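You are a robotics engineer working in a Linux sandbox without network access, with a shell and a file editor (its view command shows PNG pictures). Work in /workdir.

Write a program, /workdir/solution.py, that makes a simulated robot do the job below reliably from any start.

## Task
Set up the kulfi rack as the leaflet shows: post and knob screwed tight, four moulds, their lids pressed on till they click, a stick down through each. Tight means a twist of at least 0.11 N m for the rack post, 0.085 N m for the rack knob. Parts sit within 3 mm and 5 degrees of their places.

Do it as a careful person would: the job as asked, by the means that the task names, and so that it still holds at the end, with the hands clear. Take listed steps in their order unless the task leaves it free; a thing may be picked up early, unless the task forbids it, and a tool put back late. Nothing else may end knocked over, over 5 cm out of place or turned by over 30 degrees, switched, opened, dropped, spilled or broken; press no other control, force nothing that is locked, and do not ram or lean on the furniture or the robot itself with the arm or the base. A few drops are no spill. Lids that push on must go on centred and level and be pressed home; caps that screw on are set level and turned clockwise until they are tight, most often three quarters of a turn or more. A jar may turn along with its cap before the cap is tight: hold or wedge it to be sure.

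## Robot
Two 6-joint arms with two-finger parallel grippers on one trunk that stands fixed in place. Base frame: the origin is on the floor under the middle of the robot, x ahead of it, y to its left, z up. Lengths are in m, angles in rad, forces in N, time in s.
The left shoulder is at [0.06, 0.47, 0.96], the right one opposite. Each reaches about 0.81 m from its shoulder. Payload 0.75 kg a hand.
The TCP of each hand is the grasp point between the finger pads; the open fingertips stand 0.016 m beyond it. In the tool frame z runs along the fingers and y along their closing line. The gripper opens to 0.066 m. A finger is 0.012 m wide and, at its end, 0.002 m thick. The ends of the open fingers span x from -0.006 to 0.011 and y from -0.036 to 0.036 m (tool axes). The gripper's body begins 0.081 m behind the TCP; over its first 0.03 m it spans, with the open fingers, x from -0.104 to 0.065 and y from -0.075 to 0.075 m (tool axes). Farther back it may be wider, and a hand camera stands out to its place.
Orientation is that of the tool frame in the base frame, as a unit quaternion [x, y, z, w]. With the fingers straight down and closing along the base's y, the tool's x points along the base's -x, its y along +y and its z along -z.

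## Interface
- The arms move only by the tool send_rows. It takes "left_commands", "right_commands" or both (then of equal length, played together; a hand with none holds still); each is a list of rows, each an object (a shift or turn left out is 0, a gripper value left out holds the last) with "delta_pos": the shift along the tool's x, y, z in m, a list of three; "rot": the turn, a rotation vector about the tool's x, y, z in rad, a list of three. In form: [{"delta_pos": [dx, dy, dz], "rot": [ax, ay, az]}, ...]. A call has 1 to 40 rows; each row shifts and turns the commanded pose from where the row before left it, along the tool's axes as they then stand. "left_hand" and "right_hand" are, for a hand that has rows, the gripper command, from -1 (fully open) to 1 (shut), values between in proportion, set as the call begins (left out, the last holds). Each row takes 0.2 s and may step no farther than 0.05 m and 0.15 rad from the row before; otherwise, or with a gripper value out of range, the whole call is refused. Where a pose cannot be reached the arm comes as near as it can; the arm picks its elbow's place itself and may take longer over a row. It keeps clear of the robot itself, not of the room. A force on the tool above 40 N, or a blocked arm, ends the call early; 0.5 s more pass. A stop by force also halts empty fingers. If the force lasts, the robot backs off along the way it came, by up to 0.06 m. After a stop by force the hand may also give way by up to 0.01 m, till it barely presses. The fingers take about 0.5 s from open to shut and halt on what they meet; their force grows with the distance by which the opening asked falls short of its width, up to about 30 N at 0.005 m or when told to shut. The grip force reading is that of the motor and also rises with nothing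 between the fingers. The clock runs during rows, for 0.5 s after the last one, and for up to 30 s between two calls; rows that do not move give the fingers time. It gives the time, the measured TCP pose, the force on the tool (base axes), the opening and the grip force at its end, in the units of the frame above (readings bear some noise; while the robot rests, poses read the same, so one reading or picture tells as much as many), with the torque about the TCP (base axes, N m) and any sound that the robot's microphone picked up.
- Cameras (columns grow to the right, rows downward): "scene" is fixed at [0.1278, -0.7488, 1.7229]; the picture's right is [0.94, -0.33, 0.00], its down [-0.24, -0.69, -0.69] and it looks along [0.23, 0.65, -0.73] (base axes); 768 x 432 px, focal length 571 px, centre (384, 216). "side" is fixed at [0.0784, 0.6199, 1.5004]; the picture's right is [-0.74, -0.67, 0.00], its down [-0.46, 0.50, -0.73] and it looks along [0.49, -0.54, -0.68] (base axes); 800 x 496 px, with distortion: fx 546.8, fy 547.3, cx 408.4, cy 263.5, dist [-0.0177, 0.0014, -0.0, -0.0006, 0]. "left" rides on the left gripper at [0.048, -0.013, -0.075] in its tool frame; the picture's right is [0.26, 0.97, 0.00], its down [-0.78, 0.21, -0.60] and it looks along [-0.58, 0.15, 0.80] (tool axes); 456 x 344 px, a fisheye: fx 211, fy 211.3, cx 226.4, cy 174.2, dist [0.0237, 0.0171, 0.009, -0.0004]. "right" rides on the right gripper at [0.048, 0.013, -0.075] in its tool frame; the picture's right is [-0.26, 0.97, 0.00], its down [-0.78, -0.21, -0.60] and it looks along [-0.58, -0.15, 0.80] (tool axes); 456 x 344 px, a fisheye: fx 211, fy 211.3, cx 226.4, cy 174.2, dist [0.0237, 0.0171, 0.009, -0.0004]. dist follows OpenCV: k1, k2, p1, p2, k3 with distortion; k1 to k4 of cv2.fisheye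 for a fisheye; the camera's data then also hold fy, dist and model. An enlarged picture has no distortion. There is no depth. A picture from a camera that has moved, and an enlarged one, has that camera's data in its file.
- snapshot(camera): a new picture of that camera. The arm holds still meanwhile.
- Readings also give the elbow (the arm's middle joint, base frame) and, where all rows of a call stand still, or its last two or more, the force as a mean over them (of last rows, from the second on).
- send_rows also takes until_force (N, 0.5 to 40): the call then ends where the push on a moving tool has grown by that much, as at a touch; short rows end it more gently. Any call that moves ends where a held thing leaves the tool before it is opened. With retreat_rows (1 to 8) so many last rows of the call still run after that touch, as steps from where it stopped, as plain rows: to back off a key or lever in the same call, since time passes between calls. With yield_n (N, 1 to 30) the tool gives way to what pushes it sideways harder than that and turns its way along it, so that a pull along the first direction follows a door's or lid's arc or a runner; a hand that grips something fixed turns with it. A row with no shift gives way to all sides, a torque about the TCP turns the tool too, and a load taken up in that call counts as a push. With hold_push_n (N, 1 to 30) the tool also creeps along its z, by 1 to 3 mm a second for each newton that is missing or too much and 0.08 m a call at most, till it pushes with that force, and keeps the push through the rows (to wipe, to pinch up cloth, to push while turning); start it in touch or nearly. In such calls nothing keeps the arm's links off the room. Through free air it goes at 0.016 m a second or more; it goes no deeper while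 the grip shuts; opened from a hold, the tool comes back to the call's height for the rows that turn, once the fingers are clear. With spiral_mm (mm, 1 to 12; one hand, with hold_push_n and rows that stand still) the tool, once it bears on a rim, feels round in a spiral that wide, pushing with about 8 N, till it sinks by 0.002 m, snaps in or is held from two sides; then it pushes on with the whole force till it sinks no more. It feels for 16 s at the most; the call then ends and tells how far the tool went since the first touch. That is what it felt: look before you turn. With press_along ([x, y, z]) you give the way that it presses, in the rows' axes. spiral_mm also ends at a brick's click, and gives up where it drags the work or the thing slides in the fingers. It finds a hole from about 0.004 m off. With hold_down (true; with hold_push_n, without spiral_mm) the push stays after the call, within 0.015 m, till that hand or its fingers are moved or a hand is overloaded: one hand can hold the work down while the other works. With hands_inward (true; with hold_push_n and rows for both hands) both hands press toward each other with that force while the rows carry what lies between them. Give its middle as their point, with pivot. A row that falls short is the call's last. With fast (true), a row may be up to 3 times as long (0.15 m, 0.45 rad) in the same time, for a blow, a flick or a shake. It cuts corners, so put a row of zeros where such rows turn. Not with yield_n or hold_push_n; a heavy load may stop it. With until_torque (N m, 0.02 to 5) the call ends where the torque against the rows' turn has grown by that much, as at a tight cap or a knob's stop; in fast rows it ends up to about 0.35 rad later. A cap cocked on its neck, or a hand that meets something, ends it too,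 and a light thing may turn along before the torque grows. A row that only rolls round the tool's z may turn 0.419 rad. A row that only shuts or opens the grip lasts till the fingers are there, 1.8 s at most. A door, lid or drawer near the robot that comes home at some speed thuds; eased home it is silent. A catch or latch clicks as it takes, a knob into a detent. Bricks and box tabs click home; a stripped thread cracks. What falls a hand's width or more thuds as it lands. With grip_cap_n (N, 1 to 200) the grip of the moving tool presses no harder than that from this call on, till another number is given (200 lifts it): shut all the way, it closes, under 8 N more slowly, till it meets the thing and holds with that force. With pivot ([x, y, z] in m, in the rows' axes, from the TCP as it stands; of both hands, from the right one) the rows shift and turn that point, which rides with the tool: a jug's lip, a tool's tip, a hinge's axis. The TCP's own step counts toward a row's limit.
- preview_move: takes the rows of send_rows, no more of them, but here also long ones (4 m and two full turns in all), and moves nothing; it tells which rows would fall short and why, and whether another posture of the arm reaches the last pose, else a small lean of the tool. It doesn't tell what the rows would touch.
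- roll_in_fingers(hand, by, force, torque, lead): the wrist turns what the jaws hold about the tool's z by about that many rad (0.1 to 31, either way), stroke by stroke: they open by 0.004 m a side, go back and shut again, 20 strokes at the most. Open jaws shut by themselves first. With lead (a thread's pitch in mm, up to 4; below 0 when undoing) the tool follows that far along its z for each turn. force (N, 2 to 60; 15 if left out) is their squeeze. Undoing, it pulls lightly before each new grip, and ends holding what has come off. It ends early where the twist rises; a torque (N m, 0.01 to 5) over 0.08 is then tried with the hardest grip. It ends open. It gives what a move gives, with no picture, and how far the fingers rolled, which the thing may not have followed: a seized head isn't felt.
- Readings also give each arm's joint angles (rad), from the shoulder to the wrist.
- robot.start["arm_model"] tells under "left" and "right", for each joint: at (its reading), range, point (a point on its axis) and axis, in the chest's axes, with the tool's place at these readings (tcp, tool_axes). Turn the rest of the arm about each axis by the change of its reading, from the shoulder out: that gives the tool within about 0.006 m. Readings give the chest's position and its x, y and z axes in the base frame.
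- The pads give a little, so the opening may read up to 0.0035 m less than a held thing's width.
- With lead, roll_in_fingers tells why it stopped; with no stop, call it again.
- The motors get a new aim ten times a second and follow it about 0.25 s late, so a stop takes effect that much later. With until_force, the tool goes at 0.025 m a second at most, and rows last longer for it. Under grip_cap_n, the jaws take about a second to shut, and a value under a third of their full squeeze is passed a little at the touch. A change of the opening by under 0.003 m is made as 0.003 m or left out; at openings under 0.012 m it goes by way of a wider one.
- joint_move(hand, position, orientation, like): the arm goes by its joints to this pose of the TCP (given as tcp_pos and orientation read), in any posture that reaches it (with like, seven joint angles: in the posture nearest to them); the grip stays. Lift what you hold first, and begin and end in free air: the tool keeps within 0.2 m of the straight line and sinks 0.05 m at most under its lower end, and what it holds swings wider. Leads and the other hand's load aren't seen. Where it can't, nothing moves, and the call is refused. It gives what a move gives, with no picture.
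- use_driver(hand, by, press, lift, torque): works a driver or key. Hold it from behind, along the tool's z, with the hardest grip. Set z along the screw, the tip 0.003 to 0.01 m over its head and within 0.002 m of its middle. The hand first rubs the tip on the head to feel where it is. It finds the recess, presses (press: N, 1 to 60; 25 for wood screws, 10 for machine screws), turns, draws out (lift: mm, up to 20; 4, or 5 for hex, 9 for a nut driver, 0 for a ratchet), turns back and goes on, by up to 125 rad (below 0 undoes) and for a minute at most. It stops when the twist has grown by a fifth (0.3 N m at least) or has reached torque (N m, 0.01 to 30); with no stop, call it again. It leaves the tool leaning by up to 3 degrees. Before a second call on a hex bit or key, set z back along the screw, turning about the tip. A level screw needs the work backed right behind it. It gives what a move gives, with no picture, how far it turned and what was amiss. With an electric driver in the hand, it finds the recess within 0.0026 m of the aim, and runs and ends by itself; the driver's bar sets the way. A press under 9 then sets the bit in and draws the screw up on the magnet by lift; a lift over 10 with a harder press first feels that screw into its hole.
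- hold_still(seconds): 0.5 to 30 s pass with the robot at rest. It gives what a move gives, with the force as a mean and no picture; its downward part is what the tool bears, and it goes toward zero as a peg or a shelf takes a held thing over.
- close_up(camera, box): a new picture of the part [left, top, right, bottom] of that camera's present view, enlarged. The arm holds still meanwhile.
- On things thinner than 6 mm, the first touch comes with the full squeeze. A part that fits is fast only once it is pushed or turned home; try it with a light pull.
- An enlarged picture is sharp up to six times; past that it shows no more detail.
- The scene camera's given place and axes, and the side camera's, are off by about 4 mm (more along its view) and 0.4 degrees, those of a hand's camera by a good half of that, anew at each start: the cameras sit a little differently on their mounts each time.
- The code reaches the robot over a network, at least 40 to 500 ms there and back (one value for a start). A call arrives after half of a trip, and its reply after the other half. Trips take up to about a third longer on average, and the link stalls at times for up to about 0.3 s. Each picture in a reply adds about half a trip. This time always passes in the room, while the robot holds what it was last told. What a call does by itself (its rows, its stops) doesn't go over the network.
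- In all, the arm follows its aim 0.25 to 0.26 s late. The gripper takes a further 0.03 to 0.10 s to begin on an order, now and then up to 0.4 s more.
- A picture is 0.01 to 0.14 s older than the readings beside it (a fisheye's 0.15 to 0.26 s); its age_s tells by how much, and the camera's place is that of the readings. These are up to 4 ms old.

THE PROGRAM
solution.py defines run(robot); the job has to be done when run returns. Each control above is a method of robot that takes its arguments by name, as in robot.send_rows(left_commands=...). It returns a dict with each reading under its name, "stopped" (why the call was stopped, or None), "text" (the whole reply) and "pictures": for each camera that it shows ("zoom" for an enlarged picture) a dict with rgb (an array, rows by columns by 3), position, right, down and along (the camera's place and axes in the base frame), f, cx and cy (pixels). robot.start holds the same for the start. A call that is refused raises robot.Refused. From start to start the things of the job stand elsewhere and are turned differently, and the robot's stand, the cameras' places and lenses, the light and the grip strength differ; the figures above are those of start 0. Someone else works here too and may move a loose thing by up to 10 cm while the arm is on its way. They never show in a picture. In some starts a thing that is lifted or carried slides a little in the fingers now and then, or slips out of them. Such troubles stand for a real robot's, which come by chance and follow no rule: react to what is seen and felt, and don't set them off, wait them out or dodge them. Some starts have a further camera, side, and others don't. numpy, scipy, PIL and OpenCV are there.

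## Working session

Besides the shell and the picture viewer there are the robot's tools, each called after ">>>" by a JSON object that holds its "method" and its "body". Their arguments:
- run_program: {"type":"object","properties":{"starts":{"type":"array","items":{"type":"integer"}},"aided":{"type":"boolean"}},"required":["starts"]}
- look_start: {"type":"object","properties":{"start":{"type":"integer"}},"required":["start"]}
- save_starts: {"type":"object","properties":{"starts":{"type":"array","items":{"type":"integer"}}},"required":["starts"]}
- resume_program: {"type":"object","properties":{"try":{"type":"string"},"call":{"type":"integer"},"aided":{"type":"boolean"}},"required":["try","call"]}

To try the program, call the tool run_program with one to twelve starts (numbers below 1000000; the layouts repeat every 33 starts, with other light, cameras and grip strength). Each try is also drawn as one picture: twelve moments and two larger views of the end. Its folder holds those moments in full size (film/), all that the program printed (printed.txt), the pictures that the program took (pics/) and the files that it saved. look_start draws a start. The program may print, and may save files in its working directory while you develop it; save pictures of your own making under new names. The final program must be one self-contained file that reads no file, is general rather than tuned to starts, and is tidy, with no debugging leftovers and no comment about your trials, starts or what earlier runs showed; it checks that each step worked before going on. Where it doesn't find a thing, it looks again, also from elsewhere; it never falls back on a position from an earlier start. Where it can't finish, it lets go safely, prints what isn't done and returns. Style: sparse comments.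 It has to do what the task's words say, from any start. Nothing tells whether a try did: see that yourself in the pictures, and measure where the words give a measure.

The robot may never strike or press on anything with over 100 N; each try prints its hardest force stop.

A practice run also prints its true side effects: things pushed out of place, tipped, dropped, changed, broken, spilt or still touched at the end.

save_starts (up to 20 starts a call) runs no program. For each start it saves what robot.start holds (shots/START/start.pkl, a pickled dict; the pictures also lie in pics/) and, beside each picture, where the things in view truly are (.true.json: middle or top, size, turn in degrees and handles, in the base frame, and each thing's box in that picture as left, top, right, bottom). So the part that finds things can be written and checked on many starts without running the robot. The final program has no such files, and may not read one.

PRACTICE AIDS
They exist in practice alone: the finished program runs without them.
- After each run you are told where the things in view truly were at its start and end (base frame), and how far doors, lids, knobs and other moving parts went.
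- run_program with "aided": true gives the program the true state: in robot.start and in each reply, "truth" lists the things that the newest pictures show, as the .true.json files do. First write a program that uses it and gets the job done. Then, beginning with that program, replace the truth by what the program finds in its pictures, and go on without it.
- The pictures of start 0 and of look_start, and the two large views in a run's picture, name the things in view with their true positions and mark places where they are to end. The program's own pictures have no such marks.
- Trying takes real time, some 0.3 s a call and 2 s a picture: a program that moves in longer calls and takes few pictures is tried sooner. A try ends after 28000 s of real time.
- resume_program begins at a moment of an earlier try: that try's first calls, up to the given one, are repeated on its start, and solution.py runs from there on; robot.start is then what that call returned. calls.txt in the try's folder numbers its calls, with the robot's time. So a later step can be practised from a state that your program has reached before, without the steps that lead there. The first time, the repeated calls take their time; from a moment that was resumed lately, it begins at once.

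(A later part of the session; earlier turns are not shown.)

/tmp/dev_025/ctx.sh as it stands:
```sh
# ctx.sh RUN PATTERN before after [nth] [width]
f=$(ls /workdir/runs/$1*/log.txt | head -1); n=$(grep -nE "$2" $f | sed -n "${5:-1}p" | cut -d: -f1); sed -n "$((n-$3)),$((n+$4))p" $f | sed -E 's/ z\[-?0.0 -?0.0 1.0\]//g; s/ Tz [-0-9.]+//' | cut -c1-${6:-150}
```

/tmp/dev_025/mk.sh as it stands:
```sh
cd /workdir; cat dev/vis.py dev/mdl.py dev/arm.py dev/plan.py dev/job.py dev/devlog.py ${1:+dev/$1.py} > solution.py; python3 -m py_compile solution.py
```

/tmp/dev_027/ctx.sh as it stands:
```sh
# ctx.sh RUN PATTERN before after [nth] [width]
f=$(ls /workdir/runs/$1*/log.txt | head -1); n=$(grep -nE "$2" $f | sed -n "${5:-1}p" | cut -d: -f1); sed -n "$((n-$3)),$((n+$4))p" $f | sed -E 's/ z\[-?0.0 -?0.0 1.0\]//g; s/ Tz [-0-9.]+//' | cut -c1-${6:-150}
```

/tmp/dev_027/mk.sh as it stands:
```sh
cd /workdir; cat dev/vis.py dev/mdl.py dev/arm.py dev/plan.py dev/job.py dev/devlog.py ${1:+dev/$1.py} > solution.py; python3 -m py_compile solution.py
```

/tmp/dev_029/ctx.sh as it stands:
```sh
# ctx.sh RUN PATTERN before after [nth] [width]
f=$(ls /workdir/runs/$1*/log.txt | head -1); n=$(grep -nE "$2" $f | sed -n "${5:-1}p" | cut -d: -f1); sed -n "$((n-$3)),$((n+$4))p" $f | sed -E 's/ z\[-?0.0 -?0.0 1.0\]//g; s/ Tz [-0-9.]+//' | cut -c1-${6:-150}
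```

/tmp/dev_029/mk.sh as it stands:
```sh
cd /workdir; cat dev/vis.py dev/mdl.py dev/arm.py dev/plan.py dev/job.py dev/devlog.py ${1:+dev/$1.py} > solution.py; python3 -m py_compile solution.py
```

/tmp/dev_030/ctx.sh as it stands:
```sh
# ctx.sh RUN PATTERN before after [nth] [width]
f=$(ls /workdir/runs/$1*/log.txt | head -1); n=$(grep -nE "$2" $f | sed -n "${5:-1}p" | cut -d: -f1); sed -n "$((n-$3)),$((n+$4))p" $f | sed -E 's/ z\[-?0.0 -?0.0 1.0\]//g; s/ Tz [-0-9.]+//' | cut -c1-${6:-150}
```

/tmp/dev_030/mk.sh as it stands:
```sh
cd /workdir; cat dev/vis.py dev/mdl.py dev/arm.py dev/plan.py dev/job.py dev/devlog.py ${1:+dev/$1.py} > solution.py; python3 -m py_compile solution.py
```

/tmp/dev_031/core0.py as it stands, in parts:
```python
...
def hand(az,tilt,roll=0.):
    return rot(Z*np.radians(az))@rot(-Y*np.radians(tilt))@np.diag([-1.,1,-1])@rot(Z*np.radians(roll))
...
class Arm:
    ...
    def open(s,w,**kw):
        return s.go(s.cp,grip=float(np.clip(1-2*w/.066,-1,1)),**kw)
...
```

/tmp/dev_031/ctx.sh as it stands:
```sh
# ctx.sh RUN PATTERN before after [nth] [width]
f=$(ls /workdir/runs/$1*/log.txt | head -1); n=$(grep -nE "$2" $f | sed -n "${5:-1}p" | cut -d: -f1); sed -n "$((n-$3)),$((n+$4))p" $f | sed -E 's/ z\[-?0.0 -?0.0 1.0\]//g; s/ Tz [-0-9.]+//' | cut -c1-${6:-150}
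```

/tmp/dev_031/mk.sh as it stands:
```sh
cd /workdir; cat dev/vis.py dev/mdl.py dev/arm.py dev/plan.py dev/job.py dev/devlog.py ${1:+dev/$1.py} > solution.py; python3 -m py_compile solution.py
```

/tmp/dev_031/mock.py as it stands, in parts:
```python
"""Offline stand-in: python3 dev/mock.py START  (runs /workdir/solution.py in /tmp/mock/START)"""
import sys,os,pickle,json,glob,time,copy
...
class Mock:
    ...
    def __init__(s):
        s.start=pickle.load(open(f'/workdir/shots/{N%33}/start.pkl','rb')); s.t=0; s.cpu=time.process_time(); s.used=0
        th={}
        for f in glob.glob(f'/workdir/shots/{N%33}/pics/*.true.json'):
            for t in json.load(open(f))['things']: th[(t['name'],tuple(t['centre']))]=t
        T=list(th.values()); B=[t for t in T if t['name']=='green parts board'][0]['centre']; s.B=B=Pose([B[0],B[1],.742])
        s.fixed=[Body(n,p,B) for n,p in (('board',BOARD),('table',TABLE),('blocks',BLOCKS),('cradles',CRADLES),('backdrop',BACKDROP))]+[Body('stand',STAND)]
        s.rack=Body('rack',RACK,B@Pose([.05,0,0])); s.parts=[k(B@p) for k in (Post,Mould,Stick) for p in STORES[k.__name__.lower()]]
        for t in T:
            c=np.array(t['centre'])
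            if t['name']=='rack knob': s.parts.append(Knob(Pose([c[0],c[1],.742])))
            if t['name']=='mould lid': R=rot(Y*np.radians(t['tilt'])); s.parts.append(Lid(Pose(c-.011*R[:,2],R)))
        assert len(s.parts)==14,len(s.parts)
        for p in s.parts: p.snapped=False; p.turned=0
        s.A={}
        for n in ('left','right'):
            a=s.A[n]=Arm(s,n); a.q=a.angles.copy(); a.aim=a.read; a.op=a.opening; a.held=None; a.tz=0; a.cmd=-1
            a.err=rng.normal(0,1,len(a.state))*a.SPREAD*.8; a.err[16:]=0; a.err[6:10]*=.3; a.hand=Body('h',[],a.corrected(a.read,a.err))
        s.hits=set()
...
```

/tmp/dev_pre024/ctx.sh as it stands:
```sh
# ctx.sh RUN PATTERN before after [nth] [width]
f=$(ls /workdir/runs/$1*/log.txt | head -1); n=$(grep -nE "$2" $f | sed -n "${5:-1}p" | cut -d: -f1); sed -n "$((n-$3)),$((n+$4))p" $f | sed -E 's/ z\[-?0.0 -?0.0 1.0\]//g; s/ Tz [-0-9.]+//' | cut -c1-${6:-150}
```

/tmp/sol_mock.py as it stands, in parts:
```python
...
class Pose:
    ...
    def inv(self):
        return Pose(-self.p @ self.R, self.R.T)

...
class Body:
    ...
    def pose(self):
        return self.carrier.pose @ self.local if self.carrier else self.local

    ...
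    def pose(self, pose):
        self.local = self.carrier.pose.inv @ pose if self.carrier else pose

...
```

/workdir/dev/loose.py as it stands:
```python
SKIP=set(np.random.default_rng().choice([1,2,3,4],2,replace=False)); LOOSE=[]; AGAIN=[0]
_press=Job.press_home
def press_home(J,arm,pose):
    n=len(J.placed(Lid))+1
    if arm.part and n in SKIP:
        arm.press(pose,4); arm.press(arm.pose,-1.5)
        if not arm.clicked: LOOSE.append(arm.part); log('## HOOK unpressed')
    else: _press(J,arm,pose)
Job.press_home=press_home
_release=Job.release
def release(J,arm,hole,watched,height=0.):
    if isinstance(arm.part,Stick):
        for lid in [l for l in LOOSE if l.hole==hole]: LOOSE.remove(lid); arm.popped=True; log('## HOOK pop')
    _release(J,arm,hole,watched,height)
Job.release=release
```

```bash
cd /workdir; python3 - <<'E'
s=open('dev/mock.py').read()
s=s.replace("""            for p in s.parts:
                c=a.hand.pose.inv@(p.pose@(Z*p.height))""","""            for p in sorted(s.parts,key=lambda p:np.linalg.norm(a.hand.pose.inv@(p.pose@(Z*p.height))-[.002,0,.011])):
                c=a.hand.pose.inv@(p.pose@(Z*p.height))""")
open('dev/mock.py','w').write(s)
E
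ls /tmp/mock/3; grep -n "HIT\|GRASP\|HOOK\|TROUBLE\|## stick" /tmp/mock/5/log.txt | tail -22 | cut -c1-120;  grep -n "HIT\|GRASP\|HOOK\|TROUBLE\|## stick" /tmp/mock/3/log.txt | tail -16 | cut -c1-120
```

```text
log.txt
rec.pkl
669:## stick 1 t 840 cpu 117
679:   GRASP stick [-2.7 -0.9 11.2]
712:## HOOK pop
729:   GRASP mould [5.8 0.4 22.8]
731:TROUBLE the fingers missed the lid
753:   GRASP mould [4.2 -0.4 23.4]
754:   HIT right tips lid -1.04
756:TROUBLE the fingers missed the lid
778:   GRASP lid [3.7 0.3 14.7]
790:## stick 2 t 986 cpu 137
800:   GRASP stick [2.3 0.1 7.2]
840:## stick 3 t 1048 cpu 146
850:   GRASP stick [1.2 -0.2 9.3]
887:## stick 4 t 1101 cpu 155
897:   GRASP stick [-2.8 -1.1 10.3]
930:## HOOK pop
943:   HIT right tips lid -1.02
946:   GRASP mould [7 -0.1 22.7]
947:   HIT right tips lid -1.03
949:TROUBLE the fingers missed the lid
971:   HIT right tips lid -1.04
974:   GRASP lid [3.7 -0.3 13.1]
559:## HOOK unpressed
576:   GRASP lid [3.5 -0.2 13.4]
626:   GRASP lid [4 0 16.5]
666:## stick 1 t 865 cpu 117
676:   GRASP stick [-2.8 -0.5 12.6]
713:## HOOK pop
727:TROUBLE the lid is not where it was
744:TROUBLE a lid has come off
745:TROUBLE a lid has come off
746:TROUBLE a lid has come off
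747:TROUBLE a lid has come off
748:TROUBLE a lid has come off
749:TROUBLE a lid has come off
750:TROUBLE a lid has come off
751:TROUBLE a lid has come off
752:TROUBLE a lid has come off
```

```bash
cd /workdir; sed -n '708,744p' /tmp/mock/3/log.txt | cut -c1-190
```

```text
pic 154 r  [-0.5 2.6 0.6] [0 0 0] 147 0.64 (stick <[413.3 -108.3 851.9] z[-0.001 0.013 1.0]> 96 0.79)
pic 155 l zoom [0 -0.1 -0.1] [0 0 0] 270 0.4 (stick <[413.8 -108.9 852.1] z[-0.002 0.017 1.0]> 79 0.74)
enter [0.2 0.6 -12.9] [-0.002 0.017 1]
 . 926 r send 20 [412.6 -112.2 911.2] lag [-1 0 -4] F [0 0 0] Tz 0 op 3.8 30 
foot [0.1 -0.6 19.6] [-0.002 0.018 1]
## HOOK pop
   RELEASE stick True 18.3
 . 928 r send 4 open 0.019 [412.6 -112.2 911.2] lag [-1 0 -4] F [0 0 0] Tz 0 op 19 0 
 . 930 r send 8 [412.1 -112.8 951] lag [-1 0 -24] F [0 0 0] Tz 0 op 19 0 
pic 156 l zoom [0.1 0.3 0.4] [0.1 0 0] 1080 0.56 (rack <[361.4 -98.4 741.7] z[-0.001 -0.004 1.0]> 214 0.69) (stick <[413.3 -111.1 762.0] z[0.008 0.043 0.999]> 70 0.72)
  refine 1 stick <[413.3 -111.0 762.6] z[0.01 0.052 0.999]> (0.72 0.54 0.44)
left at <[0.6 -0.1 2.7] z[0.042 -0.037 0.998]> 0.72
 . 937 l send 21 [301.1 424 1040] lag [2 -1 -5] F [0 0 0] Tz 0 op 66 0 
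  go miss [-1 -4 -1 1 1 -1] q [-0.21 -0.3 1.92 0.01 1.34 -0.04]
 . 939 r send 8 open 0.035 [412.8 -111.5 923.9] lag [-2 -2 -7] F [0 0 0] Tz 0 op 34.6 0 
  go miss [0 0 0 0 0 -1] q [0.72 0.76 1.02 0.18 1.38 -1.68]
pic 157 r  [1.1 -5.5 0.5] [-0.1 -0.1 0] 704 0.65 (lid <[417.2 -113.9 841.7] z[-0.001 -0.004 1.0]> 98 0.29)
 . 943 r send 9 [416.2 -113.1 893.5] lag [0 -2 -5] F [0 0 0] Tz 0 op 34.6 0 
pic 158 r  [-0.9 0.3 -0.4] [0.3 -0.1 -0.1] 743 0.62 (lid <[417.4 -113.1 841.7] z[-0.001 -0.004 1.0]> 106 0.23)
TROUBLE the lid is not where it was
 . 946 r send 8 [415.4 -112.2 924] lag [-1 -2 -26] F [0 0 0] Tz 0 op 34.6 0 
watch right True False
 . 949 r send 11 open 0.066 [417.2 -212.3 925.1] lag [-1 0 -16] F [0 0 0] Tz 0 op 66 0 
  go miss [0 -1 0 2 -2 -1] q [0.41 0.42 1.64 0.6 0.95 -1.48]
pic 159 r  [0.8 -0.3 0.4] [-0.1 -0.2 0.2] 1011 0.66
  found lid 0.885 <[417.5 -111.5 742.0] z[-0.0 0.0 1.0]>
  refine 1 lid <[416.4 -110.0 742.0] z[-0.0 -0.0 1.0]> (0.67) -0.0249 (0.662)
watch right True False
 . 953 r send 12 open 0.066 [451.1 -165.9 827.9] lag [-3 -1 -7] F [0 0 0] Tz 0 op 66 0 
  go miss [0 0 0 -2 -3 2] q [0.4 0.92 1.23 0.75 1.21 -2.05]
pic 160 r  [0.8 -1.2 1] [-0.1 -0.3 0.3] 846 0.62
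  refine 2 lid <[417.1 -109.5 741.9] z[-0.0 -0.0 1.0]> (0.68) -0.0317 (0.662 0.696)
  refine 1 lid <[419.2 -115.9 758.1] z[-0.268 0.305 -0.914]> (0.55 0.51 0.61 0.57 0.64 0.65) 0.000827 (0.625)
watch right True True
pic 161 r  [0 0 0] [0 0 0] 854 0.62
  refine 2 lid <[417.0 -110.5 743.9] z[-0.124 0.107 0.986]> (0.65 0.51 0.64 0.55 0.54 0.48 0.44 0.48 0.51 0.66 0.63 0.67 0.65 0.68 0.72 0.56 0.58 0.6 0.32 0.07 0.33 0.32 0.16 0.23 0.24 0.23)
TROUBLE a lid has come off
```

```bash
cd /workdir; sh dev/mk.sh loose; mkdir -p /tmp/dev_036; cp dev/*.py /tmp/dev_036/
```

```text
(no output)
```

>>> {"method": "run_program", "body": {"starts": [1160,1161,1166,1173,1174,1176,1177,1179]}}

```text
start 1160: the program ran to its end; ended at 1113 s after 642 calls; force stops 0; side effects: none; picture: runs/036_start1160/film.png
truly, at the start (base frame, m): kulfi mould middle [0.386, 0.13, 0.775], turned -90.0 degrees; bamboo stick middle [0.479, -0.2, 0.809], turned -90.0 degrees; kulfi mould middle [0.386, 0.205, 0.775], turned -90.0 degrees; bamboo stick middle [0.479, -0.235, 0.809], turned -90.0 degrees; kulfi mould middle [0.386, 0.28, 0.775], turned -90.0 degrees; bamboo stick middle [0.479, -0.27, 0.809], turned -90.0 degrees; kulfi mould middle [0.386, 0.355, 0.775], turned -90.0 degrees; bamboo stick middle [0.479, -0.305, 0.809], turned -90.0 degrees; rack post middle [0.254, 0.18, 0.796], turned -90.0 degrees; rack knob middle [0.285, 0.099, 0.757], turned -107.0 degrees; mould lid middle [0.546, -0.276, 0.753], turned -77.0 degrees; mould lid middle [0.242, -0.346, 0.753], turned -35.0 degrees; mould lid middle [0.406, -0.215, 0.753], turned -81.0 degrees; mould lid middle [0.556, -0.071, 0.751], turned -75.0 degrees; kulfi rack middle [0.419, -0.02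, 0.794], turned -90.0 degrees; green parts board middle [0.369, -0.02, 0.756], turned -90.0 degrees
truly, at the end (base frame, m): kulfi mould middle [0.33, -0.038, 0.804], turned -73.0 degrees; bamboo stick middle [0.329, -0.037, 0.828], turned -63.0 degrees; kulfi mould middle [0.382, -0.132, 0.804], turned 29.0 degrees; bamboo stick middle [0.383, -0.133, 0.828], turned 6.0 degrees; kulfi mould middle [0.405, -0.058, 0.804], turned 89.0 degrees; bamboo stick middle [0.405, -0.059, 0.828], turned -55.0 degrees; kulfi mould middle [0.309, -0.111, 0.804], turned 25.0 degrees; bamboo stick middle [0.309, -0.11, 0.827], turned -59.0 degrees; rack post middle [0.356, -0.085, 0.893], turned -1.0 degrees; rack knob middle [0.356, -0.085, 0.953], turned 57.0 degrees; mould lid middle [0.33, -0.038, 0.853], turned 152.0 degrees; mould lid middle [0.382, -0.132, 0.853], turned -70.0 degrees; mould lid middle [0.405, -0.058, 0.853], turned -22.0 degrees; mould lid middle [0.309, -0.111, 0.853], turned -117.0 degrees; kulfi rack middle [0.356, -0.085, 0.794], turned 74.0 degrees
post: tight at 0.44 N m
knob: tight at 0.41 N m
lid 3: the lid did not go in
lid 4: a lid has moved
The kulfi rack is set up.

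start 1161: the program ran to its end; ended at 1202 s after 676 calls; force stops 0; side effects: none; picture: runs/036_start1161/film.png
truly, at the start (base frame, m): kulfi mould middle [0.436, 0.13, 0.775], turned -90.0 degrees; bamboo stick middle [0.529, -0.2, 0.809], turned -90.0 degrees; kulfi mould middle [0.436, 0.205, 0.775], turned -90.0 degrees; bamboo stick middle [0.529, -0.235, 0.809], turned -90.0 degrees; kulfi mould middle [0.436, 0.28, 0.775], turned -90.0 degrees; bamboo stick middle [0.529, -0.27, 0.809], turned -90.0 degrees; kulfi mould middle [0.436, 0.355, 0.775], turned -90.0 degrees; bamboo stick middle [0.529, -0.305, 0.809], turned -90.0 degrees; rack post middle [0.304, 0.18, 0.796], turned -90.0 degrees; rack knob middle [0.287, 0.316, 0.757], turned -46.0 degrees; mould lid middle [0.269, -0.155, 0.753], turned 158.0 degrees; mould lid middle [0.586, -0.232, 0.753], turned 150.0 degrees; mould lid middle [0.322, 0.058, 0.753], turned -80.0 degrees; mould lid middle [0.404, -0.347, 0.753], turned -107.0 degrees; kulfi rack middle [0.469, -0.02, 0.794], turned -90.0 degrees; green parts board middle [0.419, -0.02, 0.756], turned -90.0 degrees
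truly, at the end (base frame, m): kulfi mould middle [0.309, -0.082, 0.804], turned -89.0 degrees; bamboo stick middle [0.414, -0.11, 0.827], turned 27.0 degrees; kulfi mould middle [0.375, -0.044, 0.804], turned -169.0 degrees; bamboo stick middle [0.309, -0.082, 0.827], turned 149.0 degrees; kulfi mould middle [0.348, -0.148, 0.804], turned 41.0 degrees; bamboo stick middle [0.348, -0.149, 0.827], turned -10.0 degrees; kulfi mould middle [0.414, -0.109, 0.804], turned 104.0 degrees; bamboo stick middle [0.375, -0.044, 0.827], turned 153.0 degrees; rack post middle [0.362, -0.096, 0.893], turned -61.0 degrees; rack knob middle [0.362, -0.096, 0.953], turned 150.0 degrees; mould lid middle [0.375, -0.044, 0.853], turned 28.0 degrees; mould lid middle [0.348, -0.148, 0.853], turned -179.0 degrees; mould lid middle [0.309, -0.082, 0.853], turned -19.0 degrees; mould lid middle [0.414, -0.109, 0.853], turned 58.0 degrees; kulfi rack middle [0.362, -0.096, 0.794], turned -60.0 degrees
post: tight at 0.32 N m
knob: tight at 0.38 N m
The kulfi rack is set up.

start 1166: the program ran to its end; ended at 1099 s after 614 calls; force stops 0; side effects: none; picture: runs/036_start1166/film.png
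truly, at the start (base frame, m): kulfi mould middle [0.386, 0.13, 0.775], turned -90.0 degrees; bamboo stick middle [0.479, -0.2, 0.809], turned -90.0 degrees; kulfi mould middle [0.386, 0.205, 0.775], turned -90.0 degrees; bamboo stick middle [0.479, -0.235, 0.809], turned -90.0 degrees; kulfi mould middle [0.386, 0.28, 0.775], turned -90.0 degrees; bamboo stick middle [0.479, -0.27, 0.809], turned -90.0 degrees; kulfi mould middle [0.386, 0.355, 0.775], turned -90.0 degrees; bamboo stick middle [0.479, -0.305, 0.809], turned -90.0 degrees; rack post middle [0.254, 0.18, 0.796], turned -90.0 degrees; rack knob middle [0.229, 0.327, 0.757], turned -132.0 degrees; mould lid middle [0.367, -0.349, 0.753], turned 2.0 degrees; mould lid middle [0.29, -0.362, 0.753], turned -126.0 degrees; mould lid middle [0.224, -0.126, 0.753], turned -1.0 degrees; mould lid middle [0.237, 0.018, 0.753], turned 44.0 degrees; kulfi rack middle [0.419, -0.02, 0.794], turned -90.0 degrees; green parts board middle [0.369, -0.02, 0.756], turned -90.0 degrees
truly, at the end (base frame, m): kulfi mould middle [0.341, -0.039, 0.804], turned -89.0 degrees; bamboo stick middle [0.342, -0.039, 0.827], turned -43.0 degrees; kulfi mould middle [0.398, -0.131, 0.804], turned 1.0 degrees; bamboo stick middle [0.413, -0.058, 0.827], turned -57.0 degrees; kulfi mould middle [0.413, -0.057, 0.804], turned 92.0 degrees; bamboo stick middle [0.398, -0.131, 0.827], turned -42.0 degrees; kulfi mould middle [0.323, -0.113, 0.804], turned 17.0 degrees; bamboo stick middle [0.323, -0.113, 0.827], turned -30.0 degrees; rack post middle [0.368, -0.086, 0.893], turned 121.0 degrees; rack knob middle [0.368, -0.086, 0.953], turned 125.0 degrees; mould lid middle [0.341, -0.039, 0.853], turned -125.0 degrees; mould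 lid middle [0.413, -0.057, 0.853], turned -112.0 degrees; mould lid middle [0.398, -0.131, 0.853], turned -53.0 degrees; mould lid middle [0.323, -0.113, 0.853], turned 132.0 degrees; stock pot lid middle [0.704, -0.55, 0.944], turned -78.0 degrees; kulfi rack middle [0.368, -0.086, 0.794], turned 77.0 degrees
post: tight at 0.27 N m
knob: tight at 0.40 N m
The kulfi rack is set up.

start 1173: the program ran to its end; ended at 1186 s after 668 calls; force stops 0; side effects: none; picture: runs/036_start1173/film.png
truly, at the start (base frame, m): kulfi mould middle [0.486, 0.13, 0.775], turned -90.0 degrees; bamboo stick middle [0.579, -0.2, 0.809], turned -90.0 degrees; kulfi mould middle [0.486, 0.205, 0.775], turned -90.0 degrees; bamboo stick middle [0.579, -0.235, 0.809], turned -90.0 degrees; kulfi mould middle [0.486, 0.28, 0.775], turned -90.0 degrees; bamboo stick middle [0.579, -0.27, 0.809], turned -90.0 degrees; kulfi mould middle [0.486, 0.355, 0.775], turned -90.0 degrees; bamboo stick middle [0.579, -0.305, 0.809], turned -90.0 degrees; rack post middle [0.354, 0.18, 0.796], turned -90.0 degrees; rack knob middle [0.316, 0.304, 0.757], turned -152.0 degrees; mould lid middle [0.376, -0.123, 0.753], turned -21.0 degrees; mould lid middle [0.315, -0.263, 0.753], turned -88.0 degrees; mould lid middle [0.465, -0.294, 0.753], turned 124.0 degrees; mould lid middle [0.347, -0.006, 0.753], turned -94.0 degrees; kulfi rack middle [0.519, -0.02, 0.794], turned -90.0 degrees; green parts board middle [0.469, -0.02, 0.756], turned -90.0 degrees
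truly, at the end (base frame, m): kulfi mould middle [0.349, -0.068, 0.804], turned -165.0 degrees; bamboo stick middle [0.328, -0.14, 0.828], turned -137.0 degrees; kulfi mould middle [0.401, -0.16, 0.804], turned 89.0 degrees; bamboo stick middle [0.4, -0.16, 0.827], turned -51.0 degrees; kulfi mould middle [0.421, -0.087, 0.804], turned 93.0 degrees; bamboo stick middle [0.349, -0.067, 0.827], turned -154.0 degrees; kulfi mould middle [0.328, -0.139, 0.804], turned -5.0 degrees; bamboo stick middle [0.422, -0.087, 0.827], turned -67.0 degrees; rack post middle [0.375, -0.114, 0.893], turned -75.0 degrees; rack knob middle [0.375, -0.114, 0.953], turned 132.0 degrees; mould lid middle [0.349, -0.068, 0.853], turned -137.0 degrees; mould lid middle [0.328, -0.139, 0.853], turned -147.0 degrees; mould lid middle [0.421, -0.087, 0.853], turned -179.0 degrees; mould lid middle [0.401, -0.16, 0.853], turned 27.0 degrees; kulfi rack middle [0.375, -0.114, 0.794], turned -15.0 degrees
bringing the rack within reach: a lid has moved
bringing the rack within reach: the lid is not where it was
post: tight at 0.49 N m
knob: tight at 0.33 N m
The kulfi rack is set up.

start 1174: the program ran to its end; ended at 1301 s after 662 calls; force stops 2, the hardest at 40 N; side effects: none; picture: runs/036_start1174/film.png
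truly, at the start (base frame, m): kulfi mould middle [0.436, 0.03, 0.775], turned -90.0 degrees; bamboo stick middle [0.529, -0.3, 0.809], turned -90.0 degrees; kulfi mould middle [0.436, 0.105, 0.775], turned -90.0 degrees; bamboo stick middle [0.529, -0.335, 0.809], turned -90.0 degrees; kulfi mould middle [0.436, 0.18, 0.775], turned -90.0 degrees; bamboo stick middle [0.529, -0.37, 0.809], turned -90.0 degrees; kulfi mould middle [0.436, 0.255, 0.775], turned -90.0 degrees; bamboo stick middle [0.529, -0.405, 0.809], turned -90.0 degrees; rack post middle [0.304, 0.08, 0.796], turned -90.0 degrees; rack knob middle [0.308, 0.144, 0.757], turned -105.0 degrees; mould lid middle [0.321, -0.089, 0.753], turned 78.0 degrees; mould lid middle [0.592, -0.34, 0.753], turned 95.0 degrees; mould lid middle [0.297, -0.226, 0.753], turned -146.0 degrees; mould lid middle [0.472, -0.431, 0.753], turned 38.0 degrees; kulfi rack middle [0.469, -0.12, 0.794], turned -90.0 degrees; green parts board middle [0.419, -0.12, 0.756], turned -90.0 degrees
truly, at the end (base frame, m): kulfi mould middle [0.314, -0.062, 0.804], turned -174.0 degrees; bamboo stick middle [0.529, -0.3, 0.809], turned -90.0 degrees; kulfi mould middle [0.388, -0.086, 0.804], turned 86.0 degrees; bamboo stick middle [0.313, -0.062, 0.828], turned 169.0 degrees; kulfi mould middle [0.362, -0.158, 0.804], turned 25.0 degrees; bamboo stick middle [0.529, -0.37, 0.809], turned -90.0 degrees; kulfi mould middle [0.288, -0.133, 0.804], turned 25.0 degrees; bamboo stick middle [0.387, -0.086, 0.827], turned -19.0 degrees; rack post middle [0.338, -0.11, 0.893], turned 131.0 degrees; rack knob middle [0.338, -0.11, 0.953], turned -2.0 degrees; mould lid middle [0.388, -0.086, 0.854], turned -160.0 degrees; mould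 lid middle [0.288, -0.133, 0.853], turned -13.0 degrees; mould lid middle [0.361, -0.159, 0.854], turned -130.0 degrees; mould lid middle [0.314, -0.062, 0.853], turned -44.0 degrees; kulfi rack middle [0.338, -0.11, 0.794], turned 71.0 degrees; green parts board middle [0.419, -0.12, 0.756], turned -90.0 degrees
post: tight at 0.31 N m
knob: tight at 0.64 N m
stick 1: the stick did not go in
stick 2: the lid did not click
stick 2: the lid did not click
stick 2: the lid did not click
stick 2: the right arm was stopped
stick 2: the lid did not click
stick 2: the lid did not click
stick 2: the lid did not click
stick 2: the lid did not click
stick 2: the lid did not click
stick 2: the left arm was stopped
Not done: stick 2, stick 3, stick 4

start 1176: the program ran to its end; ended at 1118 s after 652 calls; force stops 0; side effects: none; picture: runs/036_start1176/film.png
truly, at the start (base frame, m): kulfi mould middle [0.486, 0.08, 0.775], turned -90.0 degrees; bamboo stick middle [0.579, -0.25, 0.809], turned -90.0 degrees; kulfi mould middle [0.486, 0.155, 0.775], turned -90.0 degrees; bamboo stick middle [0.579, -0.285, 0.809], turned -90.0 degrees; kulfi mould middle [0.486, 0.23, 0.775], turned -90.0 degrees; bamboo stick middle [0.579, -0.32, 0.809], turned -90.0 degrees; kulfi mould middle [0.486, 0.305, 0.775], turned -90.0 degrees; bamboo stick middle [0.579, -0.355, 0.809], turned -90.0 degrees; rack post middle [0.354, 0.13, 0.796], turned -90.0 degrees; rack knob middle [0.388, 0.213, 0.757], turned -117.0 degrees; mould lid middle [0.518, -0.19, 0.753], turned 172.0 degrees; mould lid middle [0.387, -0.072, 0.753], turned -36.0 degrees; mould lid middle [0.561, -0.415, 0.753], turned 44.0 degrees; mould lid middle [0.655, -0.321, 0.751],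 turned -92.0 degrees; kulfi rack middle [0.519, -0.07, 0.794], turned -90.0 degrees; green parts board middle [0.469, -0.07, 0.756], turned -90.0 degrees
truly, at the end (base frame, m): kulfi mould middle [0.331, -0.042, 0.804], turned -167.0 degrees; bamboo stick middle [0.389, -0.132, 0.827], turned -10.0 degrees; kulfi mould middle [0.39, -0.131, 0.804], turned 18.0 degrees; bamboo stick middle [0.405, -0.057, 0.827], turned -10.0 degrees; kulfi mould middle [0.405, -0.057, 0.804], turned 95.0 degrees; bamboo stick middle [0.316, -0.115, 0.828], turned -168.0 degrees; kulfi mould middle [0.316, -0.115, 0.804], turned -2.0 degrees; bamboo stick middle [0.331, -0.042, 0.827], turned -152.0 degrees; rack post middle [0.361, -0.087, 0.893], turned -57.0 degrees; rack knob middle [0.361, -0.087, 0.953], turned -158.0 degrees; mould lid middle [0.331, -0.042, 0.853], turned -165.0 degrees; mould lid middle [0.405, -0.057, 0.853], turned 23.0 degrees; mould lid middle [0.39, -0.131, 0.853], turned 56.0 degrees; mould lid middle [0.316, -0.115, 0.853], turned -23.0 degrees; kulfi rack middle [0.361, -0.087, 0.794], turned -12.0 degrees
post: tight at 0.35 N m
knob: tight at 0.33 N m
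The kulfi rack is set up.

start 1177: the program ran to its end; ended at 1099 s after 624 calls; force stops 0; side effects: none; picture: runs/036_start1177/film.png
truly, at the start (base frame, m): kulfi mould middle [0.486, 0.13, 0.775], turned -90.0 degrees; bamboo stick middle [0.579, -0.2, 0.809], turned -90.0 degrees; kulfi mould middle [0.486, 0.205, 0.775], turned -90.0 degrees; bamboo stick middle [0.579, -0.235, 0.809], turned -90.0 degrees; kulfi mould middle [0.486, 0.28, 0.775], turned -90.0 degrees; bamboo stick middle [0.579, -0.27, 0.809], turned -90.0 degrees; kulfi mould middle [0.486, 0.355, 0.775], turned -90.0 degrees; bamboo stick middle [0.579, -0.305, 0.809], turned -90.0 degrees; rack post middle [0.354, 0.18, 0.796], turned -90.0 degrees; rack knob middle [0.346, 0.022, 0.757], turned -142.0 degrees; mould lid middle [0.389, -0.138, 0.753], turned 93.0 degrees; mould lid middle [0.497, -0.209, 0.753], turned -47.0 degrees; mould lid middle [0.555, -0.356, 0.753], turned -169.0 degrees; mould lid middle [0.414, -0.4, 0.753], turned -67.0 degrees; kulfi rack middle [0.519, -0.02, 0.794], turned -90.0 degrees; green parts board middle [0.469, -0.02, 0.756], turned -90.0 degrees
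truly, at the end (base frame, m): kulfi mould middle [0.354, -0.052, 0.804], turned 171.0 degrees; bamboo stick middle [0.333, -0.125, 0.827], turned -24.0 degrees; kulfi mould middle [0.406, -0.146, 0.804], turned 83.0 degrees; bamboo stick middle [0.406, -0.146, 0.827], turned -15.0 degrees; kulfi mould middle [0.333, -0.126, 0.804], turned -1.0 degrees; bamboo stick middle [0.354, -0.053, 0.827], turned 166.0 degrees; kulfi mould middle [0.426, -0.071, 0.804], turned 71.0 degrees; bamboo stick middle [0.425, -0.071, 0.827], turned -64.0 degrees; rack post middle [0.38, -0.098, 0.893], turned -76.0 degrees; rack knob middle [0.38, -0.098, 0.953], turned 57.0 degrees; mould lid middle [0.426, -0.071, 0.853], turned 149.0 degrees; mould lid middle [0.406, -0.146, 0.853], turned -30.0 degrees; mould lid middle [0.333, -0.126, 0.853], turned -168.0 degrees; mould lid middle [0.354, -0.052, 0.853], turned 167.0 degrees; kulfi rack middle [0.38, -0.098, 0.794], turned -16.0 degrees
post: tight at 0.39 N m
knob: tight at 0.62 N m
The kulfi rack is set up.

start 1179: the program ran to its end; ended at 1304 s after 634 calls; force stops 0; side effects: none; picture: runs/036_start1179/film.png
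truly, at the start (base frame, m): kulfi mould middle [0.436, 0.03, 0.775], turned -90.0 degrees; bamboo stick middle [0.529, -0.3, 0.809], turned -90.0 degrees; kulfi mould middle [0.436, 0.105, 0.775], turned -90.0 degrees; bamboo stick middle [0.529, -0.335, 0.809], turned -90.0 degrees; kulfi mould middle [0.436, 0.18, 0.775], turned -90.0 degrees; bamboo stick middle [0.529, -0.37, 0.809], turned -90.0 degrees; kulfi mould middle [0.436, 0.255, 0.775], turned -90.0 degrees; bamboo stick middle [0.529, -0.405, 0.809], turned -90.0 degrees; rack post middle [0.304, 0.08, 0.796], turned -90.0 degrees; rack knob middle [0.328, -0.03, 0.757], turned -18.0 degrees; mould lid middle [0.344, -0.24, 0.753], turned 177.0 degrees; mould lid middle [0.34, -0.491, 0.753], turned -101.0 degrees; mould lid middle [0.452, -0.277, 0.753], turned -43.0 degrees; mould lid middle [0.492, -0.467, 0.753], turned 76.0 degrees; kulfi rack middle [0.469, -0.12, 0.794], turned -90.0 degrees; green parts board middle [0.419, -0.12, 0.756], turned -90.0 degrees
truly, at the end (base frame, m): kulfi mould middle [0.291, -0.118, 0.804], turned -93.0 degrees; bamboo stick middle [0.316, -0.046, 0.828], turned -118.0 degrees; kulfi mould middle [0.316, -0.047, 0.804], turned -167.0 degrees; bamboo stick middle [0.387, -0.07, 0.827], turned -52.0 degrees; kulfi mould middle [0.386, -0.071, 0.804], turned 129.0 degrees; bamboo stick middle [0.291, -0.118, 0.827], turned -18.0 degrees; kulfi mould middle [0.363, -0.143, 0.804], turned 117.0 degrees; bamboo stick middle [0.363, -0.143, 0.827], turned -50.0 degrees; rack post middle [0.339, -0.095, 0.893], turned -154.0 degrees; rack knob middle [0.339, -0.095, 0.953], turned -146.0 degrees; mould lid middle [0.363, -0.143, 0.853], turned 156.0 degrees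; mould lid middle [0.291, -0.118, 0.853], turned 14.0 degrees; mould lid middle [0.316, -0.047, 0.853], turned -37.0 degrees; mould lid middle [0.386, -0.071, 0.853], turned -179.0 degrees; kulfi rack middle [0.339, -0.095, 0.794], turned 162.0 degrees; green parts board middle [0.419, -0.12, 0.756], turned -90.0 degrees
post: tight at 0.42 N m
knob: tight at 0.30 N m
The kulfi rack is set up.
```

```bash
cd /workdir; for d in runs/036_*; do echo $d $(grep -c "HOOK pop" $d/log.txt) $(grep -c "heard: snap" $d/log.txt) $(grep -c "heard: pop" $d/log.txt) $(sed -n '/## stick 1/,$p' $d/log.txt | grep "^snap" | awk '{print $2}'); done; grep -h "^foot" runs/036_*/log.txt | grep -v "foot 0" | awk '{print $4}' | tr -d ']' | sort -n | tr '\n' ' '; sh dev/ctx.sh 036_start1174 "HOOK pop" 6 50 1 170
```

```text
runs/036_start1160 2 4 0 32 27
runs/036_start1161 2 4 0 27 27
runs/036_start1166 2 4 0 27 32
runs/036_start1173 2 4 0 27 27
runs/036_start1174 1 3 0
runs/036_start1176 2 4 0 27 27
runs/036_start1177 2 4 0 27 27
runs/036_start1179 2 4 0 22 32
17.5 18.3 18.7 18.7 18.9 19.6 19.7 19.9 20.1 20.1 20.2 20.3 20.4 20.4 20.6 20.6 20.8 20.8 20.9 21.3 21.5 21.6 21.7 22 22.1 22.6 22.7 22.7 22.8 23.8   dip 14 [2 -0.9 -12.6]
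pic 197 r  [0.7 -1.3 -0.4] [0 0 0] 104 0.8 (stick <[390.4 -78.0 854.2] z[-0.007 0.001 1.0]> 93 0.76)
pic 198 l zoom [0 -0.4 0] [0 0 0] 267 0.71 (stick <[390.1 -77.7 853.7] z[-0.009 0.002 1.0]> 83 0.8)
enter [0.3 -0.4 -12.3] [-0.009 0.002 1]
 . 1052 r send 20 [392.2 -78.7 913.3] lag [2 -3 -8] F [1 0 5] op 3.7 33
foot [2.3 -2.2 20.4] [-0.011 0.007 1]
## HOOK pop
 . 1054 r send 4 open 0.019 [392.2 -78.8 913.1] lag [2 -3 -8] F [7 5 0] op 18.7 0
 . 1056 r send 8 [392.4 -79.4 949.3] lag [1 -1 -32] F [-1 0 -7] op 18.7 0
pic 199 l zoom [-0.2 -0.1 -0.2] [-0.1 -0.1 0] 1439 0.55 (rack <[340.6 -102.1 742.7] z[0.007 -0.009 1.0]> 220 0.53) (stick <[390.0 -78.9 758.7] z[0.005 0.001 1.0]> 61 0.78
  refine 1 stick <[390.1 -78.9 759.1] z[0.003 -0.0 1.0]> (0.81 0.6 0.52)
left at <[-0.4 0.7 -1.5] z[-0.006 -0.006 1.0]> 0.808
 . 1060 r send 10 open 0.035 [393.1 -83.1 925.2] lag [2 -3 -9] F [-2 -1 4] op 34.8 0
  go miss [-1 1 0 1 1 4] q [0.7 0.86 0.89 0.43 1.52 -1.89]
pic 200 r  [2.5 -2.1 0.5] [0 0.3 0.1] 756 0.63 (lid <[390.1 -77.9 843.7] z[0.008 -0.008 1.0]> 85 0.7)
 . 1064 r send 9 [393.8 -79.1 898.9] lag [2 -2 -6] F [2 2 5] op 34.8 0
pic 201 r  [0.5 -0.5 -0.4] [0.1 0.1 0] 699 0.58 (lid <[390.3 -78.5 843.8] z[0.008 -0.008 1.0]> 105 0.74)
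 . 1066 r send 6 [393 -80.9 881.8] lag [1 -2 -7] F [3 2 6] op 34.8 0
 . 1068 r send 3 [393.3 -81 877.2] lag [1 -2 -7] F [3 3 6] op 34.8 0
at grasp [0.61 -0.79 0.64 -3.97 -2.15 -0.07]
 . 1070 r send 4 open 0.000 [393.1 -81.1 876.3] lag [1 -2 -7] F [-3 -4 5] op 13 33
 . 1071 r send 5 [393.3 -81 876.2] lag [0 0 -1] F [4 3 13] op 13 33
 . 1073 r send 5 [393.4 -80.9 876] lag [2 2 10] F [9 6 21] op 13 33
 . 1075 r send 5 [393.4 -80.8 875.8] lag [3 4 16] F [-10 -7 21] op 13 34
 . 1077 r send 5 [393.6 -80.6 875.5] lag [5 5 23] F [-14 -14 25] op 13 33
 . 1078 r send 5 [393.7 -80.5 875.4] lag [6 6 29] F [-1 -4 32] op 13 33
TROUBLE the lid did not click
 . 1080 r send 4 open 0.033 [393.7 -77.8 875] lag [6 9 28] F [-8 -7 28] op 31.8 0
 . 1084 r send 13 [393.7 -78.2 919.6] lag [-1 -2 -34] F [-1 0 -7] op 33 0
 . 1086 r send 5 open 0.035 [393.7 -79.6 921.4] lag [1 -2 -33] F [-1 0 -6] op 33 0
  go miss [-1 -1 5 6 -3 2] q [0.7 0.86 0.88 0.43 1.52 -1.89]
pic 202 r  [0.3 -0.4 0.1] [0 0.2 0] 729 0.65 (lid <[389.8 -78.9 844.0] z[0.008 -0.008 1.0]> 93 0.73)
 . 1089 r send 8 [393 -80.7 899.6] lag [2 -1 -7] F [2 3 5] op 33 0
pic 203 r  [-0.1 -0.4 -0.2] [0 0 -0.1] 714 0.6 (lid <[389.9 -79.4 844.0] z[0.007 -0.008 1.0]> 99 0.72)
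 . 1092 r send 6 [392.8 -82.1 882.7] lag [1 -1 -7] F [3 3 4] op 33 0
 . 1093 r send 3 [392.5 -81.8 875.8] lag [0 -5 -11] F [-10 -8 2] op 33 0
at grasp [0.25 -0.73 -1.04 -0.95 1.32 3.07]
 . 1095 r send 4 open 0.000 [392.6 -81.4 875.7] lag [1 -4 -11] F [-8 -8 1] op 13.5 34
 . 1097 r send 5 [392.9 -81.1 875.6] lag [2 -1 -3] F [-3 -3 9] op 13.5 33
 . 1099 r send 5 [393 -80.9 875.3] lag [4 1 9] F [-2 -3 17] op 13.5 33
 . 1101 r send 5 [393 -80.8 875.2] lag [5 3 15] F [-3 -4 23] op 13.2 33
 . 1102 r send 5 [393.1 -80.6 875.1] lag [7 4 22] F [6 0 30] op 13.2 33
 . 1104 r send 5 [393.3 -80.8 875] lag [8 5 28] F [-2 -5 32] op 13.2 33
TROUBLE the lid did not click
 . 1106 r send 4 open 0.033 [393.7 -78.3 875.1] lag [8 8 28] F [-7 -6 26] op 33.3 0
 . 1109 r send 13 [392.4 -78.4 921.5] lag [0 -3 -34] F [-1 -1 -7] op 33.3 0
 . 1112 r send 5 open 0.035 [391.7 -80.7 924] lag [1 -2 -32] F [4 2 -5] op 33.3 0
  go miss [0 0 3 2 0 4] q [0.7 0.86 0.89 0.43 1.52 -1.89]
pic 204 r  [1 0.4 0.1] [-0.1 0.2 0.2] 739 0.64 (lid <[389.2 -80.1 844.3] z[0.007 -0.008 1.0]> 85 0.71)
 . 1115 r send 9 [393.1 -81.5 899.1] lag [2 -1 -7] F [4 4 4] op 33.3 0
pic 205 r  [0.2 0 0.2] [0 0 -0.1] 714 0.58 (lid <[389.3 -80.6 844.3] z[0.007 -0.007 1.0]> 100 0.72)
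 . 1118 r send 6 [393 -81.8 883.6] lag [3 -1 -6] F [3 2 5] op 33.3 0
 . 1119 r send 3 [391.5 -82.8 877.2] lag [2 -1 -7] F [1 2 4] op 33.3 0
at grasp [-0.07 -0.47 0.13 -3.77 -3.1 0.12]
 . 1121 r send 4 open 0.000 [391.6 -82.4 877.2] lag [2 -1 -7] F [2 0 6] op 13.5 32
 . 1123 r send 5 [391.8 -82.2 876.8] lag [2 1 -2] F [4 3 10] op 13.5 33
 . 1125 r send 5 [392.1 -82.4 876.5] lag [4 3 9] F [-5 -4 18] op 13.5 32
```

```bash
cd /workdir; grep -nE "^## |^snap|heard|TROUBLE|^enter|stopped|^left at" runs/036_start1174/log.txt | sed -n '/## lid 1/,$p' | sed -E 's/ Tz [-0-9.]+//' | cut -c1-200; sh dev/ctx.sh 036_start1174 "HOOK unpressed" 12 8 1 150;  sh dev/ctx.sh 036_start1174 "stopped" 10 3 1 150
```

```text
468:## lid 1 t 644 cpu 52
514:enter [-1 -0.4 -7.8] [0.006 -0.004 1]
517:## HOOK unpressed
521:left at <[-0.3 -0.5 1.9] z[0.001 0.006 1.0]> 0.618
522:## lid 2 t 707 cpu 59
565:enter [-0.49 0.84 -6.65] [0.041 0.003 0.999]
567: . 769 r send 5 [314 -51.1 875.8] lag [2 2 7] F [1 6 20] op 13 33 heard: snap
568:snap 22 [0.94 1.2 0.06]
574:left at <[-0.2 -0.1 0.9] z[0.01 -0.001 1.0]> 0.724
575:## lid 3 t 777 cpu 65
614:enter [-1.4 0.5 -8.4] [-0.009 0 1]
617:## HOOK unpressed
621:left at <[0.4 -0.3 1.5] z[-0.005 -0.004 1.0]> 0.648
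622:## lid 4 t 828 cpu 70
670:enter [0.6 1.48 -6.55] [-0.006 0.006 1]
673: . 883 r send 5 [289.5 -123.7 875.9] lag [4 6 11] F [0 0 19] op 13 33 heard: snap
674:snap 27 [0.347 0.27 -0.097]
680:left at <[-2.7 -0.5 1.1] z[-0.014 -0.003 1.0]> 0.604
681:## stick 1 t 891 cpu 75
724:enter [0.11 3.45 -1.63] [-0.007 -0.004 1]
731: . 952 r send 9 [390 -73.4 994.3] lag [0 1 0] F [7 2 13] op 3.5 33 heard: snap
735:enter [1.54 3.84 -1.21] [-0.022 -0.007 1]
736:TROUBLE the stick did not go in
768:enter [-0.7 -1.2 -14.1] [0.002 -0.006 1]
775:left at <[-0.1 -1.2 -0.3] z[-0.024 -0.003 1.0]> 0.769
776:## stick 2 t 1001 cpu 82
813:enter [0.3 -0.4 -12.3] [-0.009 0.002 1]
816:## HOOK pop
821:left at <[-0.4 0.7 -1.5] z[-0.006 -0.006 1.0]> 0.808
836:TROUBLE the lid did not click
853:TROUBLE the lid did not click
870:TROUBLE the lid did not click
871: . 1131 r send 4 open 0.034 [393.2 -80.6 876.1] lag [9 8 28] F [5 3 3] op 33.5 0 stopped in row 1 (right hand): the force on the tool passed its limit at 40 N (the readings are from after the stop
872:TROUBLE the right arm was stopped
891:TROUBLE the lid did not click
910:TROUBLE the lid did not click
929:TROUBLE the lid did not click
948:TROUBLE the lid did not click
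965:TROUBLE the lid did not click
966: . 1292 l send 4 open 0.034 [388.2 -73.4 876.4] lag [8 -21 60] F [5 -7 1] op 33.5 0 stopped in row 1 (left hand): the force on the tool passed its limit at 40 N (the readings are from after the st
967:TROUBLE the left arm was stopped
972:## end t 1301 cpu 99
over [1.81 -1.18 3.25] [0.007 -0.004 1]
 . 695 r send 7 [390.5 -78.8 883.9] lag [2 -4 -8] F [3 2 5] op 13.8 33
  dip 1.75 [1.85 -0.39 -1.18]
 . 697 r send 6 [389.4 -79.2 878] lag [1 -5 -10] F [4 3 4] op 13.8 33
  dip 5.18 [0.6 -0.9 -7.1]
 . 698 r send 3 [389.3 -79.2 877.2] lag [0 -5 -11] F [-2 -4 2] op 13.8 33
  dip 8 [0.5 -0.9 -7.9]
pic 115 r  [0.3 -0.1 -0.3] [0 0 -0.1] 408 0.66 (lid <[387.4 -78.4 845.3] z[0.001 -0.006 1.0]> 85 0.7)
pic 116 l zoom [0.2 -0.1 -0.1] [0 0 0] 325 0.59 (lid <[386.3 -78.6 844.8] z[0.006 -0.004 1.0]> 158 0.6)
enter [-1 -0.4 -7.8] [0.006 -0.004 1]
 . 701 r send 5 [389.7 -78.9 875.6] lag [1 -3 -5] F [-4 -4 6] op 13.8 33
 . 703 r send 5 [390.8 -78.1 878.8] lag [-2 -5 -29] F [-1 -2 -4] op 13.8 33
## HOOK unpressed
 . 705 r send 4 open 0.029 [391 -77.6 879] lag [-2 -5 -29] F [13 11 -1] op 28.8 0
 . 707 r send 8 [390.5 -77.5 915.3] lag [-1 -3 -34] F [-2 -2 -7] op 28.8 0
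pic 117 l zoom [0.9 0.2 -0.4] [0 -0.1 0] 690 0.62 (rack <[338.3 -100.6 742.5] z[0.005 -0.004 1.0]> 112 0.8) (lid <[386.5 -76.6 844.6] z[0.01 -0.006 1.
left at <[-0.3 -0.5 1.9] z[0.001 0.006 1.0]> 0.618
## lid 2 t 707 cpu 59
plan Lid right 0.0635 ((0.2 r) (0.2 r) (0.2 r))
 . 715 r send 26 open 0.035 [468.5 -425.6 823.8] lag [-5 -1 -7] F [-8 0 2] op 34.8 0
  go miss [0 1 1 0 6 -2] q [-0.04 0.55 1.79 0.49 0.7 -1.45]
 . 1118 r send 6 [393 -81.8 883.6] lag [3 -1 -6] F [3 2 5] op 33.3 0
 . 1119 r send 3 [391.5 -82.8 877.2] lag [2 -1 -7] F [1 2 4] op 33.3 0
at grasp [-0.07 -0.47 0.13 -3.77 -3.1 0.12]
 . 1121 r send 4 open 0.000 [391.6 -82.4 877.2] lag [2 -1 -7] F [2 0 6] op 13.5 32
 . 1123 r send 5 [391.8 -82.2 876.8] lag [2 1 -2] F [4 3 10] op 13.5 33
 . 1125 r send 5 [392.1 -82.4 876.5] lag [4 3 9] F [-5 -4 18] op 13.5 32
 . 1126 r send 5 [392.1 -82.4 876.4] lag [5 4 16] F [6 4 25] op 13.5 33
 . 1128 r send 5 [392 -82.3 875.7] lag [6 6 22] F [-2 -3 26] op 13.5 33
 . 1130 r send 5 [392.1 -82.2 875.5] lag [7 7 27] F [-6 -7 31] op 13.5 32
TROUBLE the lid did not click
 . 1131 r send 4 open 0.034 [393.2 -80.6 876.1] lag [9 8 28] F [5 3 3] op 33.5 0 stopped in row 1 (right hand): the force on the tool passed its limit
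TROUBLE the right arm was stopped
 . 1132 r sync True [392.9 -80.4 876.2] lag [1 -2 -17] F [11 9 1] op 33.5 0
 . 1135 r send 12 [389.6 -81.9 927.3] lag [-2 -3 -27] F [-1 0 -6] op 33.5 0
```

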